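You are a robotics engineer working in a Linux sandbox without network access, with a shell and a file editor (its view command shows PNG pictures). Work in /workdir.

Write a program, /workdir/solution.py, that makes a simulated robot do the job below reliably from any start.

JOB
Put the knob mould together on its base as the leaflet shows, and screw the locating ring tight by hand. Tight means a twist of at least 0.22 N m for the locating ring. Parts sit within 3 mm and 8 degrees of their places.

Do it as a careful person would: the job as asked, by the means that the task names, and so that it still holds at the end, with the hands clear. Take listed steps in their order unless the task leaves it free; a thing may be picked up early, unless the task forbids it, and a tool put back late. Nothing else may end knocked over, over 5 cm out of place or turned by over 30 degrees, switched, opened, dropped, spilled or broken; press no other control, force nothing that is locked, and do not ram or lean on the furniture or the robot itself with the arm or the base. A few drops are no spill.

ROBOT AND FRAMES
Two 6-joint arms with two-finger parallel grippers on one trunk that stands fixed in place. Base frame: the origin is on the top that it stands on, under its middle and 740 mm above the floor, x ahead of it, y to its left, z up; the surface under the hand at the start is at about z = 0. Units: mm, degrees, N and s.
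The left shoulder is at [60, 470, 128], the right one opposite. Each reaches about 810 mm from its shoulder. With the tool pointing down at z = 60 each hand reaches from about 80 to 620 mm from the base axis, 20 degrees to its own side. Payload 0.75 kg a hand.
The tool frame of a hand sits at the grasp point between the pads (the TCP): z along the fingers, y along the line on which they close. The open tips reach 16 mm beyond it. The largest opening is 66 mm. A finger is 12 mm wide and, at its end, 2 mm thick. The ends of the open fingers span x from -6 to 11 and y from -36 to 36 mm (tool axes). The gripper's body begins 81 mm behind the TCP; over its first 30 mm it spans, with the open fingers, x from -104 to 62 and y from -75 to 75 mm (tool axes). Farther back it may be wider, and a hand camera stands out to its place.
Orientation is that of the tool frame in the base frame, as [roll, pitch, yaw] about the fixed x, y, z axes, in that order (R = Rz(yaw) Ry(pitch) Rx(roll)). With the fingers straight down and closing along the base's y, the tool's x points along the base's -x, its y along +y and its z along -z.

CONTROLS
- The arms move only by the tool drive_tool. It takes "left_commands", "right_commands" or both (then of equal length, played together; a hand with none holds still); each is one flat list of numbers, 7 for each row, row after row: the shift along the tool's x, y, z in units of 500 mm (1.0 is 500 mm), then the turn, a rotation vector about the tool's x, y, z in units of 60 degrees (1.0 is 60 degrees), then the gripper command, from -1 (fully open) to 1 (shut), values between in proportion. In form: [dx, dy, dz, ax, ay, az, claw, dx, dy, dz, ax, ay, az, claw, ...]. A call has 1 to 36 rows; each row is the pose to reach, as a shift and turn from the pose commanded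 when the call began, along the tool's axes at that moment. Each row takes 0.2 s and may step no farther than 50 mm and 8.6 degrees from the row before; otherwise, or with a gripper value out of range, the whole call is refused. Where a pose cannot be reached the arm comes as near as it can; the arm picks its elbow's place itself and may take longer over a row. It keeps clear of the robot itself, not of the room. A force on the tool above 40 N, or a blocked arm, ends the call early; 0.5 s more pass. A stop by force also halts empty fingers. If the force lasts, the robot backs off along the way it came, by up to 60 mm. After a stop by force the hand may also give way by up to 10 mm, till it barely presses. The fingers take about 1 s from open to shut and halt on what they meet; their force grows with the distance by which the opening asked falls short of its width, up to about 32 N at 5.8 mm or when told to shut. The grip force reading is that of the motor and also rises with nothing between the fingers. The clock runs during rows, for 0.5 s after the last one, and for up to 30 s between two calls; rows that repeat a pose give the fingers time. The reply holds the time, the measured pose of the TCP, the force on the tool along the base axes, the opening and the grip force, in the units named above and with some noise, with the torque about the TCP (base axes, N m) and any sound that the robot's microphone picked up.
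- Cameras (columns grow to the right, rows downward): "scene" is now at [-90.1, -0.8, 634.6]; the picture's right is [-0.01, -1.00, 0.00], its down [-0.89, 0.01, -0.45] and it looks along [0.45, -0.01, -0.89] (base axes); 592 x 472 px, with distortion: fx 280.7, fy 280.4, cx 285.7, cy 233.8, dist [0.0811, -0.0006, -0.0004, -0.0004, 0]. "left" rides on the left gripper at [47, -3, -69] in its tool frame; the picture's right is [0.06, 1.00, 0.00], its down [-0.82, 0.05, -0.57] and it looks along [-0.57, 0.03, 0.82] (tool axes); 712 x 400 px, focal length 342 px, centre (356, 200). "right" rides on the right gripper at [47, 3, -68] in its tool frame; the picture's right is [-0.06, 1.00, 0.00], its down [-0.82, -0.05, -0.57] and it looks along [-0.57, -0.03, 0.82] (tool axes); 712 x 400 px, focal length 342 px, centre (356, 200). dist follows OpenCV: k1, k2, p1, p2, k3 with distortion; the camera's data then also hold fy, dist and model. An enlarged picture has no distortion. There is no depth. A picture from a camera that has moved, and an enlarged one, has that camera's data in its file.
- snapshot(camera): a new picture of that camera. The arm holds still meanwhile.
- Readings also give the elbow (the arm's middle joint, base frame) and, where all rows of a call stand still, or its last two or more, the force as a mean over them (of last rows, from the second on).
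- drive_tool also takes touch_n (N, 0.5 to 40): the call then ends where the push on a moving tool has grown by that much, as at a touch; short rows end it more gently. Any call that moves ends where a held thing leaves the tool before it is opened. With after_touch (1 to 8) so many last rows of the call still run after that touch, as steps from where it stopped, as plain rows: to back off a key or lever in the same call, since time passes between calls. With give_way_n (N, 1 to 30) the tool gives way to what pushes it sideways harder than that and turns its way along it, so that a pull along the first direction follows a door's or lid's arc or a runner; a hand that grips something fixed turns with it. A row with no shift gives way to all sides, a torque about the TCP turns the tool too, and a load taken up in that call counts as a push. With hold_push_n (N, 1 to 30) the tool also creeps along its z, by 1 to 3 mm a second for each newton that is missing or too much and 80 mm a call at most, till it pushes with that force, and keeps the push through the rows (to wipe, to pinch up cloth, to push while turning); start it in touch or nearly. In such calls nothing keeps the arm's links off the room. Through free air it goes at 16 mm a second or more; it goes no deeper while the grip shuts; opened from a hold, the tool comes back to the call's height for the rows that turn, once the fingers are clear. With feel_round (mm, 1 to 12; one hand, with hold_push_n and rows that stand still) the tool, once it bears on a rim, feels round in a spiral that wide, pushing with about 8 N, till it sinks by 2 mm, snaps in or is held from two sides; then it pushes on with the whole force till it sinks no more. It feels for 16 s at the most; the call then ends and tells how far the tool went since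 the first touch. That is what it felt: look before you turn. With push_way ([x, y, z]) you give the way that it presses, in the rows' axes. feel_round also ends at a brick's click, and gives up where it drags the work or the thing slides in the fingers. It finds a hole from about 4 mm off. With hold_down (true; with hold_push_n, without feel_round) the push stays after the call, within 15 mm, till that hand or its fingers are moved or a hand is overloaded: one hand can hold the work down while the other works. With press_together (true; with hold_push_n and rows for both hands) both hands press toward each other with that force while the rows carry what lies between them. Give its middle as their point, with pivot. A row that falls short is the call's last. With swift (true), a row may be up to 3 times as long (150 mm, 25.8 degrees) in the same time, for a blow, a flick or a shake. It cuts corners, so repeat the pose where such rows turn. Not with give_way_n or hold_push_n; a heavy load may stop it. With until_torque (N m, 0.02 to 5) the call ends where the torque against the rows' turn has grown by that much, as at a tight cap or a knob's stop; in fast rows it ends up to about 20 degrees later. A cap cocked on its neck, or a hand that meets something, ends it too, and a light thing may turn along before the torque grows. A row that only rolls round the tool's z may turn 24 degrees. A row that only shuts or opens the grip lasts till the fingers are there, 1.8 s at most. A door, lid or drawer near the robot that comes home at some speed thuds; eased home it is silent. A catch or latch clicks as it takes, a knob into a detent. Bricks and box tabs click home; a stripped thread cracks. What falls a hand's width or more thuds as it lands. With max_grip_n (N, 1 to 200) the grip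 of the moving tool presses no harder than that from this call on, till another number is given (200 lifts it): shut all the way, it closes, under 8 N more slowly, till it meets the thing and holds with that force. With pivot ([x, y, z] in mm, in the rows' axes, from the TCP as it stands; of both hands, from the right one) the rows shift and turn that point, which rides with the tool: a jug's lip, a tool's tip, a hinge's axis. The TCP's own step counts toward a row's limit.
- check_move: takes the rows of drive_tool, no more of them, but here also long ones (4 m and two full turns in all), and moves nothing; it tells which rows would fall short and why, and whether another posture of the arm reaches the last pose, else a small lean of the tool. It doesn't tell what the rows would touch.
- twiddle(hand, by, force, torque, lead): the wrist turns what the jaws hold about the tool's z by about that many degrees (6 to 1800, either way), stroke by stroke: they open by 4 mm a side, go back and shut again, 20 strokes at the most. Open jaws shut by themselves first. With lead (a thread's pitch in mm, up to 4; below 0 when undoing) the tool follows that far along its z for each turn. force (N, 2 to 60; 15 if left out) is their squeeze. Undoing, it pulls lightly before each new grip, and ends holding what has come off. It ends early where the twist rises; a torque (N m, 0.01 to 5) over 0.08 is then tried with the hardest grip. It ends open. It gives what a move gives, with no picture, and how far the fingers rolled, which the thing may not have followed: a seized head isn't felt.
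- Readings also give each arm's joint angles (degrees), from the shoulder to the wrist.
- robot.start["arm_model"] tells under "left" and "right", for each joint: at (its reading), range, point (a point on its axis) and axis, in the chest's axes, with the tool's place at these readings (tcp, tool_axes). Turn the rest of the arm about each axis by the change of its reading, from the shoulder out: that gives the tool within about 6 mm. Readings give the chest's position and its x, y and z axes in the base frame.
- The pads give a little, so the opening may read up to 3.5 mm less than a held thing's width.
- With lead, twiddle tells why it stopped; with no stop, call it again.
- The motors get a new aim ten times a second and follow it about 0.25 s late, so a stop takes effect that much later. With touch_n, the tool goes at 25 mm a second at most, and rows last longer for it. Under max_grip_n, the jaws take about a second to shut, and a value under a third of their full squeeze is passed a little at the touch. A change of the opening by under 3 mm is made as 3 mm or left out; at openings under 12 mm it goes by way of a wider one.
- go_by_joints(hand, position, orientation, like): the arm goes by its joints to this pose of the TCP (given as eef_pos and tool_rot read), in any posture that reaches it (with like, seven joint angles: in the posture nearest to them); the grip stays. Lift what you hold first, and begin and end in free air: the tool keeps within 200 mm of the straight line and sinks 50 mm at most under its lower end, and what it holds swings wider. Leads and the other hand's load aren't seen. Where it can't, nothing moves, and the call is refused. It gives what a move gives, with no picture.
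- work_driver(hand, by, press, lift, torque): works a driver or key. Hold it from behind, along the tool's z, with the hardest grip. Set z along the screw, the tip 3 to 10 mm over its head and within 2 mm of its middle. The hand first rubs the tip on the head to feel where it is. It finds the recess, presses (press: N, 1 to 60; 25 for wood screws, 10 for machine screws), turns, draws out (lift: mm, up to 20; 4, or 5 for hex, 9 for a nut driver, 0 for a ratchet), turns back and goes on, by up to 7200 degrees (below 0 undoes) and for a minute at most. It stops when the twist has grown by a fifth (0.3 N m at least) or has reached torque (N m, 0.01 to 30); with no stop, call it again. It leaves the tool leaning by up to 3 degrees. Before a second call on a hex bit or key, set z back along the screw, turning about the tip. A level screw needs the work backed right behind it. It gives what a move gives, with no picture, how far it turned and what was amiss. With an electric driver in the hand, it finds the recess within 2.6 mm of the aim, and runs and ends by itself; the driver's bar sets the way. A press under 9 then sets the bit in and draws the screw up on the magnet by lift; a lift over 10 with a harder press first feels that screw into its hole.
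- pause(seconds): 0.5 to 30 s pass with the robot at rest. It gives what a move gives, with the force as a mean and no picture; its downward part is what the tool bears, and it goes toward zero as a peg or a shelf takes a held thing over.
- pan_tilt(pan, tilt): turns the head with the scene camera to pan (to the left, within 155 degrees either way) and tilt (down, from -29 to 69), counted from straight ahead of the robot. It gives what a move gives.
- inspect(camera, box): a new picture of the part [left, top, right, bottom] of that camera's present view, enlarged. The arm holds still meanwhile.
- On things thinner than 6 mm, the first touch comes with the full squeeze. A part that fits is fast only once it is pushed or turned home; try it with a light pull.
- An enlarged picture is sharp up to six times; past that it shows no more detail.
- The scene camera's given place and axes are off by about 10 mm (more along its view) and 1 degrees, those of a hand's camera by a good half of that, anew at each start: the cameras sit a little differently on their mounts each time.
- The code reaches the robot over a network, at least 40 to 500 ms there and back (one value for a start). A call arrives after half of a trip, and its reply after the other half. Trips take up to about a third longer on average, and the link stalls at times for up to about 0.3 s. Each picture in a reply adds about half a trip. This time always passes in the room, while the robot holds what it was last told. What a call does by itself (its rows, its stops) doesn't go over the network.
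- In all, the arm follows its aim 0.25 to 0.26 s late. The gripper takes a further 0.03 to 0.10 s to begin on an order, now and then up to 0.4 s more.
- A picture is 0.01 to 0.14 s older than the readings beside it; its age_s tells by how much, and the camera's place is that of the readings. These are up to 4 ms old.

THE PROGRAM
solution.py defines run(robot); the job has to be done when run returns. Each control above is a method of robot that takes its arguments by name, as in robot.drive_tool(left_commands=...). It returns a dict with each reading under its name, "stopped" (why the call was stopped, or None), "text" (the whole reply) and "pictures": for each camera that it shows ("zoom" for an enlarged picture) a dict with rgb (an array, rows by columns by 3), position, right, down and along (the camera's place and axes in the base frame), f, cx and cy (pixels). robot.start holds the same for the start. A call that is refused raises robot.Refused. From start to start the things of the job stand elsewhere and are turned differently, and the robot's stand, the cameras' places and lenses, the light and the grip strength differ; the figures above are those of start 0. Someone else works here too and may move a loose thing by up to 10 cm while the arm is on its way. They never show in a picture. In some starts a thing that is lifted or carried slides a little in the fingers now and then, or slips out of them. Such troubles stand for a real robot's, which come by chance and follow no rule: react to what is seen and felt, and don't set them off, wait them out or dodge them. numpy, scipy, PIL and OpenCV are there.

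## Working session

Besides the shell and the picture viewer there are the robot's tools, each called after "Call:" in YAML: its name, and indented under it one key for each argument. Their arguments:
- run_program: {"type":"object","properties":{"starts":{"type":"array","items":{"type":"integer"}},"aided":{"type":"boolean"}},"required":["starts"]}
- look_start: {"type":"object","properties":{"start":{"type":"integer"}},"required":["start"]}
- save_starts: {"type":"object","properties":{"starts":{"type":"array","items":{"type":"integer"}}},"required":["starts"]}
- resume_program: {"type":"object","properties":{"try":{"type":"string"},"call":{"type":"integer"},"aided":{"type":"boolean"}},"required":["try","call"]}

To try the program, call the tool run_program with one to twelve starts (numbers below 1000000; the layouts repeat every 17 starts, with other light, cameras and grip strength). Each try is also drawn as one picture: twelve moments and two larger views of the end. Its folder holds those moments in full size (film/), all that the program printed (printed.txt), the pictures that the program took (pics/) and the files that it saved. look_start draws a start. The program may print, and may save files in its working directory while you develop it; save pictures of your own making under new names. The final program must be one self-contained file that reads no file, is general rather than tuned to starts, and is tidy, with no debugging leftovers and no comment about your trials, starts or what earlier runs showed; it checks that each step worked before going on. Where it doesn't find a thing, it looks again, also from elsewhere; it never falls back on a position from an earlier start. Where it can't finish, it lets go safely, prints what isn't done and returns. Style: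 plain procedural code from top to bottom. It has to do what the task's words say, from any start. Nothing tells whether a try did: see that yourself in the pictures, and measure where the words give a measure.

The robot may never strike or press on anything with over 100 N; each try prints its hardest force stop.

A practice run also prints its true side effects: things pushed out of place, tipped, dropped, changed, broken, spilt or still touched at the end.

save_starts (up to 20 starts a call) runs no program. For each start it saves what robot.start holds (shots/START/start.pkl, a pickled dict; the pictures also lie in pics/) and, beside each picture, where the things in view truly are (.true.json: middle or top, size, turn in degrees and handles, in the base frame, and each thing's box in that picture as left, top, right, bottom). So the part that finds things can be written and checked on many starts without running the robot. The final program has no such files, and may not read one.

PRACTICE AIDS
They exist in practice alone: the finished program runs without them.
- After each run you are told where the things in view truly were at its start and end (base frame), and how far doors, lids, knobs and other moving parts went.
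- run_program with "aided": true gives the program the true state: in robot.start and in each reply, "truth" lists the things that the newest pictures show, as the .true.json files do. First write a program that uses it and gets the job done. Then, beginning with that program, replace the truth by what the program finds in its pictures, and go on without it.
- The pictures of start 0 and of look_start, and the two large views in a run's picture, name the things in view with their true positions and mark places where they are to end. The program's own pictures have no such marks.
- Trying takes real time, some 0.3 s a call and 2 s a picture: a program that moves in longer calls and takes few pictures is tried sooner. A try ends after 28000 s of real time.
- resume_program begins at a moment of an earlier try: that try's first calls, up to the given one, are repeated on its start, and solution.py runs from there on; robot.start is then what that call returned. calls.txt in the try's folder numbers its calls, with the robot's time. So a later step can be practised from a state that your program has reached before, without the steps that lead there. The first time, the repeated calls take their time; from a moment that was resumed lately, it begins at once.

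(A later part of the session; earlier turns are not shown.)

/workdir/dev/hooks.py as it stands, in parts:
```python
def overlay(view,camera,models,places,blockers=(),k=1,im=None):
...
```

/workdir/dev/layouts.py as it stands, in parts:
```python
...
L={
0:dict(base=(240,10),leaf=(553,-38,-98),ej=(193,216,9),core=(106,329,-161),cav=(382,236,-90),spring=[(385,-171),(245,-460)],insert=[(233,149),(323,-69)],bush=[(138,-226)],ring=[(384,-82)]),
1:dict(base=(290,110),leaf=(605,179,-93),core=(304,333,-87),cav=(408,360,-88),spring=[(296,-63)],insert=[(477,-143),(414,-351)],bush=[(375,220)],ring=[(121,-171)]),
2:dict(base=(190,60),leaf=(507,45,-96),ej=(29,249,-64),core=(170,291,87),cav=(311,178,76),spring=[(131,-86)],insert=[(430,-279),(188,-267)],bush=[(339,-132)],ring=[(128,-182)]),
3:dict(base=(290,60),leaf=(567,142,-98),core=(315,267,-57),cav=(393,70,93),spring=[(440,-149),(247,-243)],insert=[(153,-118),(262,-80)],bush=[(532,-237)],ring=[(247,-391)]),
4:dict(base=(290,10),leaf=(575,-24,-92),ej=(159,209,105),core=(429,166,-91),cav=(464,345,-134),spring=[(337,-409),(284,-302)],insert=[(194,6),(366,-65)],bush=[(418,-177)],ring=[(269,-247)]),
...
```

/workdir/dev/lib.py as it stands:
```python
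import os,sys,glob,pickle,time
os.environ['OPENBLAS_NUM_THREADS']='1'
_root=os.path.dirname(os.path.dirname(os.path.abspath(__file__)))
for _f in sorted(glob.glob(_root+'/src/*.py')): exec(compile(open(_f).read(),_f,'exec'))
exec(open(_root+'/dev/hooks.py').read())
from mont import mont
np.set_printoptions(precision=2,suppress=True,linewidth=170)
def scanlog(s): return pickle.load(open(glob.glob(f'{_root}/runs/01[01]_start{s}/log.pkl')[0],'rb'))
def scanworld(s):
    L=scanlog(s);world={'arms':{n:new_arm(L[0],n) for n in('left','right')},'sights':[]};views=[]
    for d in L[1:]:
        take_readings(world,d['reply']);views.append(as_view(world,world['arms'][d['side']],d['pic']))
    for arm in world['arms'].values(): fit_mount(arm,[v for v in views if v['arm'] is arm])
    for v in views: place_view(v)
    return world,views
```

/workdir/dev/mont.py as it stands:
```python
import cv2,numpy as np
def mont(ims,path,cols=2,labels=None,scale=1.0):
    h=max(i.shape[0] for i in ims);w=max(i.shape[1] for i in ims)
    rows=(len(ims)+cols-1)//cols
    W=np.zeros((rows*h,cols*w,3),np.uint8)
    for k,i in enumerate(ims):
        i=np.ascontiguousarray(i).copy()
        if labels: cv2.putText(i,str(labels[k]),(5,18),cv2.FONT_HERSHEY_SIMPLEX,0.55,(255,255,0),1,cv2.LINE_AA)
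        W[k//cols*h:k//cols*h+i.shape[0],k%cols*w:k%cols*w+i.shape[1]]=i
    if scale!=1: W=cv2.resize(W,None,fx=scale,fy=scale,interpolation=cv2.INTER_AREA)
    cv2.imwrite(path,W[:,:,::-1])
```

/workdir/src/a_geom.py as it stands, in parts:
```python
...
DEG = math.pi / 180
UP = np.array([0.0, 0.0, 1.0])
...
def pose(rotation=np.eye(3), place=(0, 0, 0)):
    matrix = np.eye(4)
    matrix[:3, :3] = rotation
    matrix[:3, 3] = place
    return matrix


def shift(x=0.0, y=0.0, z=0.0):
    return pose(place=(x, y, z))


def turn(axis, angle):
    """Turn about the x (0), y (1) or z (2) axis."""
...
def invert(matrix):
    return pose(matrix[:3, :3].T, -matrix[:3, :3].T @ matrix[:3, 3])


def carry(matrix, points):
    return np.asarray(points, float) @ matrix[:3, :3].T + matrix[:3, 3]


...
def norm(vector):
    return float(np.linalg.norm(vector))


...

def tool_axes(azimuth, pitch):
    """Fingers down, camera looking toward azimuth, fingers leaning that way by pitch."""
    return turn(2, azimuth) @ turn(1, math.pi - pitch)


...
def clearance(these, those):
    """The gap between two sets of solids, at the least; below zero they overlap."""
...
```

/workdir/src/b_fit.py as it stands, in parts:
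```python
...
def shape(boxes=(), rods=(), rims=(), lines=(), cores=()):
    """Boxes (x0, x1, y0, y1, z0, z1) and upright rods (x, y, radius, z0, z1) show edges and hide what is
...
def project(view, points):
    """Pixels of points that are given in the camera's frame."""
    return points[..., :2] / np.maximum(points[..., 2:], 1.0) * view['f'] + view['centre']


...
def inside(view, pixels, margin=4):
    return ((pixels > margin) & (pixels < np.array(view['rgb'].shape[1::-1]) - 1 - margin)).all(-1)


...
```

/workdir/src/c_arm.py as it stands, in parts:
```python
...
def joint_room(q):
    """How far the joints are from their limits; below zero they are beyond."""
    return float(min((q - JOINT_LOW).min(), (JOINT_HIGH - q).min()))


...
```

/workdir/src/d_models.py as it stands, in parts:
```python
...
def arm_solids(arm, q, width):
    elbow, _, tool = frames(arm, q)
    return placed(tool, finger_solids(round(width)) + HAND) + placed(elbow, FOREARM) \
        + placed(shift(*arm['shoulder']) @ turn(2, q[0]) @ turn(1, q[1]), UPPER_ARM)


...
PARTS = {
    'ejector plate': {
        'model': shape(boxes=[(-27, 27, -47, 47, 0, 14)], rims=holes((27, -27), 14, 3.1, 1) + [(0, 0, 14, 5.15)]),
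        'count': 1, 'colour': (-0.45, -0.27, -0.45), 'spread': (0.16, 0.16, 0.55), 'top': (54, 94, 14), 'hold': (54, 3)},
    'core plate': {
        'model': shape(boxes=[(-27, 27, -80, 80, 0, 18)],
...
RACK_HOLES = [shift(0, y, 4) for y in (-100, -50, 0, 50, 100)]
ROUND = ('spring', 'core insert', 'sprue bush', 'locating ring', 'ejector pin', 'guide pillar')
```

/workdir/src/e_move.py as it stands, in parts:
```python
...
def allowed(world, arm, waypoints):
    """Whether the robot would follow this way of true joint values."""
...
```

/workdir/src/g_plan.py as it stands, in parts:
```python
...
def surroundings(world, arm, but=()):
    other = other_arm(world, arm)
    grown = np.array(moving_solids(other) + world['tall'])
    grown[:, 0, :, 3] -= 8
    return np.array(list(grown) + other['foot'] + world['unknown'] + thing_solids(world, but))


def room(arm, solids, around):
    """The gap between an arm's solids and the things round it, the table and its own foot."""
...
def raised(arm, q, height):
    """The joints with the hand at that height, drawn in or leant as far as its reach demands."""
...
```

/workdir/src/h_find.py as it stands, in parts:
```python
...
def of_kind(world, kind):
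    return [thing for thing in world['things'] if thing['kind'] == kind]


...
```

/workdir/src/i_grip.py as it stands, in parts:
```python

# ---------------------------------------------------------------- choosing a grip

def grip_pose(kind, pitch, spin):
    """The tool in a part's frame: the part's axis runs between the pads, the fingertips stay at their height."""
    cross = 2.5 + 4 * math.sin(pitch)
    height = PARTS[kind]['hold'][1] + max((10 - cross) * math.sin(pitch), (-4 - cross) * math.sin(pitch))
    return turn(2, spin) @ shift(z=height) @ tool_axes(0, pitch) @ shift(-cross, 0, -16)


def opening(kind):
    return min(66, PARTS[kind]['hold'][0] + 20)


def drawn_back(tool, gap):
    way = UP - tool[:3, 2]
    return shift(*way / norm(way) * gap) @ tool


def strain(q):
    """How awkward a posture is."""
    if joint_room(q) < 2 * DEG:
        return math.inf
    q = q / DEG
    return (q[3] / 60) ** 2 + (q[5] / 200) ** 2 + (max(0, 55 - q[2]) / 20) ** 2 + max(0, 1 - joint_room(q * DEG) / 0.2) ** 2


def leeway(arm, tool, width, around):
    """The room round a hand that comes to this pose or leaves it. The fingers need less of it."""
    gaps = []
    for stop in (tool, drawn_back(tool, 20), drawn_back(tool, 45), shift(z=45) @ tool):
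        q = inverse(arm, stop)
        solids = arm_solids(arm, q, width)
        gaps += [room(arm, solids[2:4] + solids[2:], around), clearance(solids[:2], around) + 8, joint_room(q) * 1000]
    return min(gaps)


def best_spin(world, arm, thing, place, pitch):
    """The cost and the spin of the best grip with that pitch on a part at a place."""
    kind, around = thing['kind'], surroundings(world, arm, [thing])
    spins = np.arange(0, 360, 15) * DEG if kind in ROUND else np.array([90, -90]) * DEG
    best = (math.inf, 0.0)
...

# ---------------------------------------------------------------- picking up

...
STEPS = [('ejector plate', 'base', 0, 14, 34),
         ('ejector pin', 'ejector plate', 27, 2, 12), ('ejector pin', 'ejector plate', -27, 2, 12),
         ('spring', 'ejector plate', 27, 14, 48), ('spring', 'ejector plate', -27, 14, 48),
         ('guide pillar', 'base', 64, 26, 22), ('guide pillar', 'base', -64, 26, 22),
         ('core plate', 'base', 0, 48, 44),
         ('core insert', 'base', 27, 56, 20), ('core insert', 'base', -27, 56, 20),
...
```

```bash
cd /workdir && cp -r src /tmp/src_018 && python - <<'E'
s=open('src/i_grip.py').read()
rest=s[s.index("# ---------------------------------------------------------------- picking up"):]
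head='''

# ---------------------------------------------------------------- choosing a grip

def grip_pose(kind, pitch, spin):
    """The tool in a part's frame: the part's axis runs between the pads, the fingertips stay at their height."""
    cross = 2.5 + 4 * math.sin(pitch)
    height = PARTS[kind]['hold'][1] + max((10 - cross) * math.sin(pitch), (-4 - cross) * math.sin(pitch))
    return turn(2, spin) @ shift(z=height) @ tool_axes(0, pitch) @ shift(-cross, 0, -16)


def lying_grip(kind, place, pitch):
    """The same for a part that lies on its side; the fingertips reach a little past its axis."""
    tool = min((place @ grip_pose(kind, pitch, spin) for spin in (0, math.pi)), key=lambda tool: tool[2, 2])
    depth = min(5.5, PARTS[kind]['radius'] - 0.8)
    return invert(place) @ shift(z=place[2, 3] - depth - carry(tool, [(-0.4, 0, 16), (9.4, 0, 16)])[:, 2].min()) @ tool


def spins(kind):
    return np.arange(0, 360, 15) * DEG if kind in ROUND else np.array([90, -90]) * DEG


def opening(kind):
    return min(66, PARTS[kind]['hold'][0] + 20)


def drawn_back(tool, gap):
    way = UP - tool[:3, 2]
    return shift(*way / norm(way) * gap) @ tool


def strain(q):
    """How awkward a posture is."""
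    if joint_room(q) < 2 * DEG:
        return math.inf
    q = q / DEG
    return (q[3] / 60) ** 2 + (q[5] / 200) ** 2 + (max(0, 55 - q[2]) / 20) ** 2 + max(0, 1 - joint_room(q * DEG) / 0.2) ** 2


def leeway(arm, tool, width, around):
    """The room round a hand that comes to this pose or leaves it. The fingers need less of it."""
    gaps = []
    for stop in (tool, drawn_back(tool, 20), drawn_back(tool, 45), shift(z=45) @ tool):
        q = inverse(arm, stop)
        solids = arm_solids(arm, q, width)
        gaps += [room(arm, solids[2:4] + solids[2:], around), clearance(solids[:2], around) + 8, joint_room(q) * 1000]
    return min(gaps)


def easiest(world, arm, thing, tools):
    """The cost and the number of the best of these tool poses on a part."""
    around, best = surroundings(world, arm, [thing]), (math.inf, 0)
    for cost, k in sorted((strain(inverse(arm, tool)), k) for k, tool in enumerate(tools)):
        if cost < best[0]:
            gap = leeway(arm, tools[k], opening(thing['kind']), around)
            best = min(best, (cost + np.interp(gap, (2, 8, 20), (6, 0.5, 0)) if gap > 2 else math.inf, k))
    return best


def grip_choices(kind, start, end):
    """Sets of grips that serve alike, each with its cost and the part's pose that it refers to."""
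    if upright(start):
        for pitch in (20, 10, 0, 30, 40, 50, -10, -20, -30):
            yield ((pitch - 18) / 25) ** 2, start, [grip_pose(kind, pitch * DEG, spin) for spin in spins(kind)]
    else:
        flipped = start @ shift(z=PARTS[kind]['length']) @ turn(1, math.pi)
        for place, pitch in itertools.product([start, flipped][:1 + (kind in REVERSIBLE)],
                                              (48, 54, 60, -50, -56) if upright(end) else (90, 75, 105)):
            yield 0.5 * (pitch < 0), place, [lying_grip(kind, place, pitch * DEG)]


def carry_plans(world, thing, start, end):
    """Ways to take a part from one pose to another, which may be turned about the upright; the best first."""
    plans, kind = [], thing['kind']
    for arm, (cost, place, grips) in itertools.product(world['arms'].values(), grip_choices(kind, start, end)):
        first, k = easiest(world, arm, thing, [place @ grip for grip in grips])
        if first < math.inf:
            level = end if upright(end) else pose(place[:3, :3], end[:3, 3])
            ends = [spun(level, spin - spins(kind)[0]) for spin in spins(kind)]
            last, j = easiest(world, arm, thing, [goal @ grips[k] for goal in ends])
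            if last < math.inf:
                plans.append({'cost': cost + first + 1.5 * last, 'arm': arm, 'thing': thing, 'start': place,
                              'grip': grips[k], 'end': ends[j]})
    return sorted(plans, key=lambda plan: plan['cost'])


def permitted(world, plan):
    """Whether the robot lets the arm go to both ends of a plan."""
    arm = plan['arm']
    stops = [inverse(arm, plan[stop] @ plan['grip']) for stop in ('start', 'end')]
    return all(allowed(world, arm, [raised(arm, q, 200), q]) for q in stops)


def best_plan(world, plans):
    return next((plan for plan in sorted(plans, key=lambda plan: plan['cost'])[:12] if permitted(world, plan)), None)


'''
open('src/i_grip.py','w').write(head+rest)

s=open('src/a_geom.py').read()
s=s.replace('''def tool_axes(''','''def spun(matrix, angle):
    """A pose, turned about the upright through its own origin."""
    return pose(turn(2, angle)[:3, :3] @ matrix[:3, :3], matrix[:3, 3])


def upright(matrix):
    return matrix[2, 2] > 0.7


def tool_axes(''')
open('src/a_geom.py','w').write(s)
s=open('src/d_models.py').read()
s=s.replace("""ROUND = ('spring', 'core insert', 'sprue bush', 'locating ring', 'ejector pin', 'guide pillar')
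""","""RODS = ('ejector pin', 'guide pillar')
REVERSIBLE = RODS + ('spring',)
ROUND = REVERSIBLE + ('core insert', 'sprue bush', 'locating ring')
for k in ROUND:  #dev
    PARTS[k]['radius'] = max(r[2] for r in PARTS[k]['model']['rods']); PARTS[k]['length'] = PARTS[k]['model']['edges'][:, 2].max()  #dev
""")
open('src/d_models.py','w').write(s)
E
cat > dev/t22.py <<'E'
from lib import *
from layouts import L
N={'ej':'ejector plate','core':'core plate','cav':'cavity plate','spring':'spring','insert':'core insert','bush':'sprue bush','ring':'locating ring'}
def load(s):
    world=pickle.load(open(f'{os.path.dirname(os.path.abspath(__file__))}/worlds/w{s}.pkl','rb'))
    world['base']['pose']=shift(*L[s]['base']);r=shift(65,-265)@world['base']['pose'];of_kind(world,'rack')[0]['pose']=r
    for t,h in zip(of_kind(world,'guide pillar')+of_kind(world,'ejector pin'),RACK_HOLES[:2]+RACK_HOLES[3:]): t['pose']=r@h
    for k,kind in N.items():
        ps=L[s].get(k,[]);ps=[ps] if isinstance(ps,tuple) else ps
        for p in ps:
            t=min(of_kind(world,kind),key=lambda t:norm(t['pose'][:2,3]-p[:2]));t['pose']=shift(*p[:2])@turn(2,(p[2]+90)*DEG if len(p)>2 else 0)
    for t in world['things'][1:]: t['model']=PARTS[t['kind']]['model']
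    return world
if __name__=='__main__':
  for s in map(int,sys.argv[1:]):
    world=load(s);out=f'{s}: ';t0=time.time()
    for kind,on,y,z,entry in STEPS:
        seat=of_kind(world,on)[0]['pose']@shift(0,y,z)
        things=[t for t in of_kind(world,kind) if t['state']=='loose']
        P=sorted([p for t in things for p in carry_plans(world,t,t['pose'],seat)],key=lambda p:p['cost'])
        if P: p=P[0];thing=p['thing'];out+=f"{kind.split()[-1][:3]} {p['arm']['name'][0]}{math.degrees(math.acos(-p['grip'][2,2])):.0f}:{p['cost']:.1f} "
        else: thing=things[0];out+=f"{kind} NONE "
        thing['pose']=seat;thing['state']='fitted'
    print(out,round(time.time()-t0))
E
cd dev; (python t22.py 0 1 2 3 4 5 6 7 8 > /tmp/o1 &  python t22.py 9 10 11 12 13 14 15 16 > /tmp/o2; wait; cat /tmp/o1 /tmp/o2)
```

```text
0: pla l10:0.9 pin r20:0.3 pin r10:0.3 spr r10:0.9 spr r30:2.1 pil r20:0.0 pil r20:0.0 pla l10:1.5 ins l20:0.7 ins r20:0.9 pla l10:0.7 bus r20:0.4 rin r20:1.1  6
1: pla l10:1.2 pin l20:0.6 pin r20:0.4 spr l10:0.6 spr l20:0.7 pil r40:2.5 pil r20:0.0 pla l10:0.5 ins r30:1.5 ins r20:0.8 pla l10:0.8 bus l20:0.5 rin l30:0.9  4
2: pla l10:0.8 pin r20:0.2 pin r20:0.3 spr r20:0.6 spring NONE pil r20:0.3 pil r20:0.0 pla l10:0.4 ins r20:1.0 ins r20:1.2 pla l10:0.6 bus r20:0.7 rin r20:0.6  6
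3: pla l10:1.4 pin r20:0.4 pin r10:0.3 spr r20:0.7 spr r10:0.7 pil r30:1.0 pil r20:0.0 pla l10:0.3 ins l20:0.7 ins r20:0.7 pla l10:1.0 bus r20:0.4 rin r20:1.1  4
4: pla l10:0.7 pin r20:0.3 pin r10:0.4 spr r10:0.6 spr r10:0.7 pil r20:0.0 pil r20:0.0 pla l0:6.0 ins l20:0.7 ins r10:1.0 pla l10:0.7 bus r20:0.5 rin r20:0.6  5
5: pla l10:1.1 pin l20:0.5 pin r20:0.3 spr l20:0.8 spr r20:1.1 pil r40:2.2 pil r20:0.0 pla l10:0.5 ins l20:0.8 ins r20:0.8 pla l10:0.8 bus r40:4.5 rin r30:1.4  5
6: pla l10:0.9 pin l10:0.5 pin l10:0.5 spr l10:0.7 spr l10:0.7 pil l20:0.1 pil l30:0.7 pla l10:0.6 ins l10:1.2 ins l30:2.6 pla l10:0.9 bus l30:0.7 rin l20:0.6  7
7: pla l10:1.1 pin r20:0.3 pin r10:0.3 spr r10:0.6 spr l50:12.4 pil r20:0.0 pil r20:0.0 pla l10:0.4 ins r20:0.7 ins r10:0.8 pla l20:0.5 bus r10:0.5 rin r20:0.5  9
8: pla l10:0.7 pin r20:0.3 pin r10:0.4 spr r10:0.5 spr l30:1.2 pil r20:0.0 pil r20:0.0 pla l10:0.8 ins r20:0.7 ins r20:1.3 pla l10:0.8 bus r20:0.4 rin r20:0.6  5
9: pla l10:1.1 pin r20:0.3 pin r10:0.4 spr r10:0.5 spr r10:0.6 pil r20:0.0 pil r20:0.0 pla l10:0.4 ins r20:0.7 ins r20:0.7 pla l20:0.7 bus r10:0.6 rin r10:0.6  4
10: pla l0:1.2 pin r20:0.4 pin r10:0.3 spr r20:0.7 spr r10:0.6 pil r30:1.0 pil r20:0.0 pla l10:0.5 ins r20:0.8 ins r50:6.4 pla l10:0.7 bus r20:0.4 rin l0:4.1  4
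11: pla l10:0.9 pin r20:0.3 pin r10:0.3 spr l20:0.6 spr r10:0.8 pil r20:0.0 pil r20:0.0 pla l10:0.5 ins r20:0.7 ins l30:1.4 pla l10:0.6 bus r50:6.4 rin r20:0.9  6
12: pla l10:1.1 pin l10:0.4 pin l20:0.5 spr l10:0.7 spr l30:1.5 pil l40:2.4 pil r20:0.4 pla l10:0.6 ins l30:1.6 ins l30:1.7 pla l10:0.6 bus l10:0.5 rin r40:2.9  4
13: pla l10:0.9 pin r20:0.3 pin r10:0.3 spr r20:0.6 spr r10:0.7 pil r20:0.7 pil r20:0.0 pla l10:0.5 ins r20:0.7 ins r20:0.7 pla l10:0.7 bus l10:2.0 rin r20:0.6  5
14: pla l10:0.7 pin r20:0.4 pin r10:0.3 spr r20:0.7 spr r20:0.8 pil r30:1.0 pil r20:0.0 pla l10:0.5 ins r20:0.8 core insert NONE cavity plate NONE bus r20:0.4 rin r20:0.5  6
15: pla l0:1.2 pin l20:0.5 pin r20:0.3 spr l10:0.6 spr r20:0.6 pil r40:2.2 pil r20:0.0 pla l10:0.4 ins l10:0.9 ins r20:1.1 cavity plate NONE bus r20:0.9 rin r20:1.0  8
16: pla l10:0.8 pin r20:0.4 pin r10:0.3 spr l10:0.7 spr r10:0.8 pil r30:1.0 pil r20:0.0 pla l10:0.6 ins r20:0.8 ins r10:0.9 pla l10:0.8 bus r20:0.6 rin r20:0.5  8
```

```bash
cd /workdir/dev && cat > t23.py <<'E'
from lib import *
world,views=pickle.load(open('/tmp/w2.pkl','rb'))
arms=world['arms'];ims=[]
M=shape(boxes=[(-110,35,-40,40,0,720)],rods=[(0,0,56,0,90)],rims=[(0,0,0,56),(0,0,90,56)])
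for v in views:
    p=project(v,carry(invert(v['camera']),[(30,0,30)]))
    if inside(v,p,-60).all() and carry(invert(v['camera']),(30,0,30))[2]>0:
        v['blockers']=[]
        im=overlay(v,v['camera'],[M],[np.eye(4)]);ims.append(np.uint8(255*(im/255)**0.6));print(v['arm']['name'],p,v['camera'][:3,3])
while len(ims)%2: ims.append(ims[0]*0)
cv2.imwrite('/tmp/m.jpg',np.vstack([np.hstack(ims[i:i+2]) for i in range(0,min(len(ims),6),2)])[:,:,::-1])
E
python t23.py
```

```text
left [[248.16 279.76]] [158.67 258.85 359.53]
left [[125.13 274.52]] [326.35 303.05 361.35]
right [[459.36 278.95]] [ 156.25 -253.94  366.33]
right [[578.86 287.25]] [ 321.26 -299.83  367.96]
```

View /tmp/m.jpg

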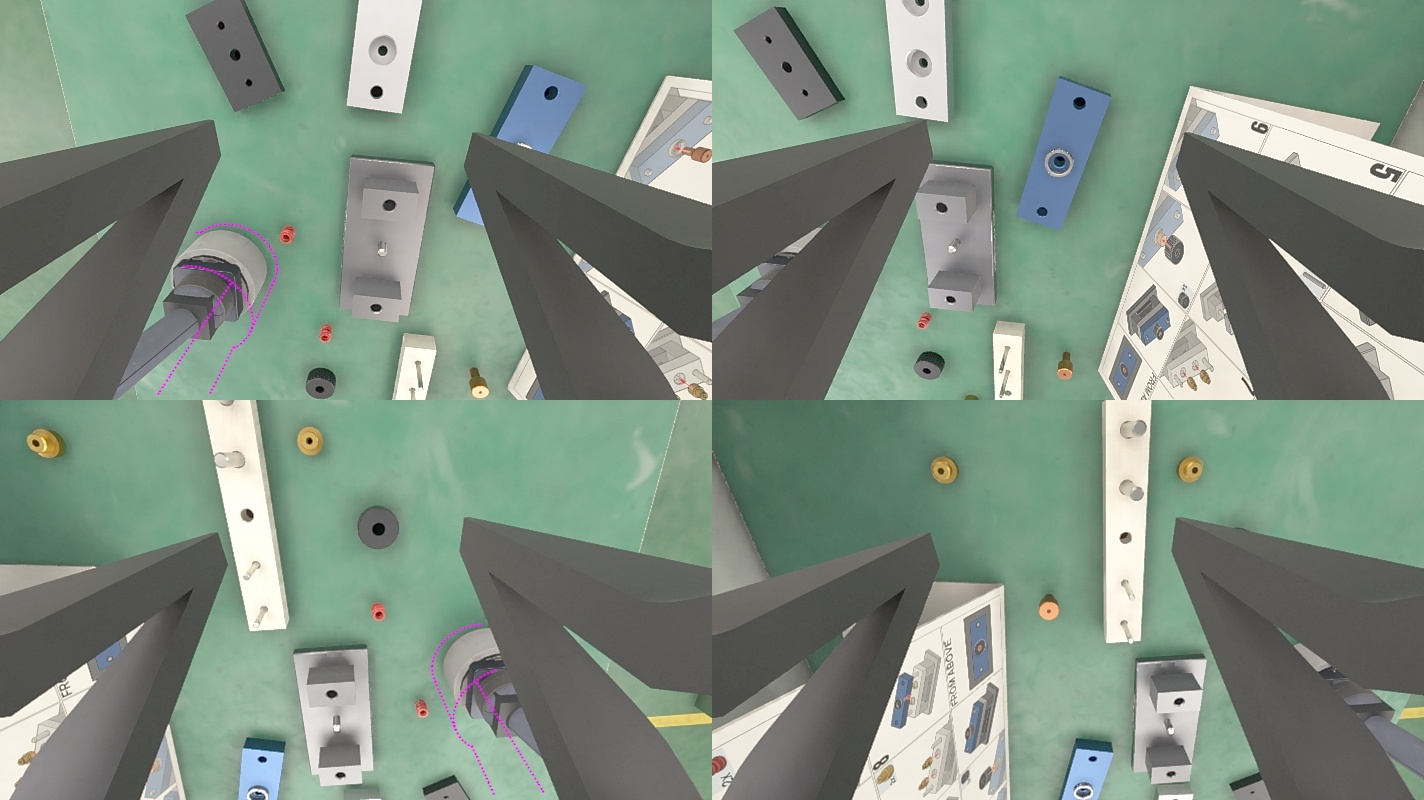

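```bash
cd /workdir/dev && cat > t23.py <<'E'
from lib import *
ims=[]
M=shape(rods=[(0,0,50,0,45),(0,0,36,45,130),(0,0,18,130,400)],rims=[(0,0,0,50),(0,0,45,50),(0,0,130,36),(0,0,200,18),(0,0,250,18)])
for s in (2,7):
  world,views=pickle.load(open(f'/tmp/w{s}.pkl','rb'))
  for v in views:
    p=project(v,carry(invert(v['camera']),[(0,0,60)]))[0]
    if inside(v,p,-60).all() and carry(invert(v['camera']),(30,0,30))[2]>0:
        v['blockers']=[];v['clear']|=True
        im=overlay(v,v['camera'],[M],[np.eye(4)],k=2);im=np.uint8(255*(im/255)**0.6)
        x=int(np.clip(p[0]*2-180,0,1424-360));ims.append(im[400:800,x:x+356])
while len(ims)%4: ims.append(ims[0]*0)
cv2.imwrite('/tmp/m.jpg',np.vstack([np.hstack(ims[i:i+4]) for i in range(0,min(len(ims),8),4)])[:,:,::-1])
E
python t23.py
```

```text
(no output)
```

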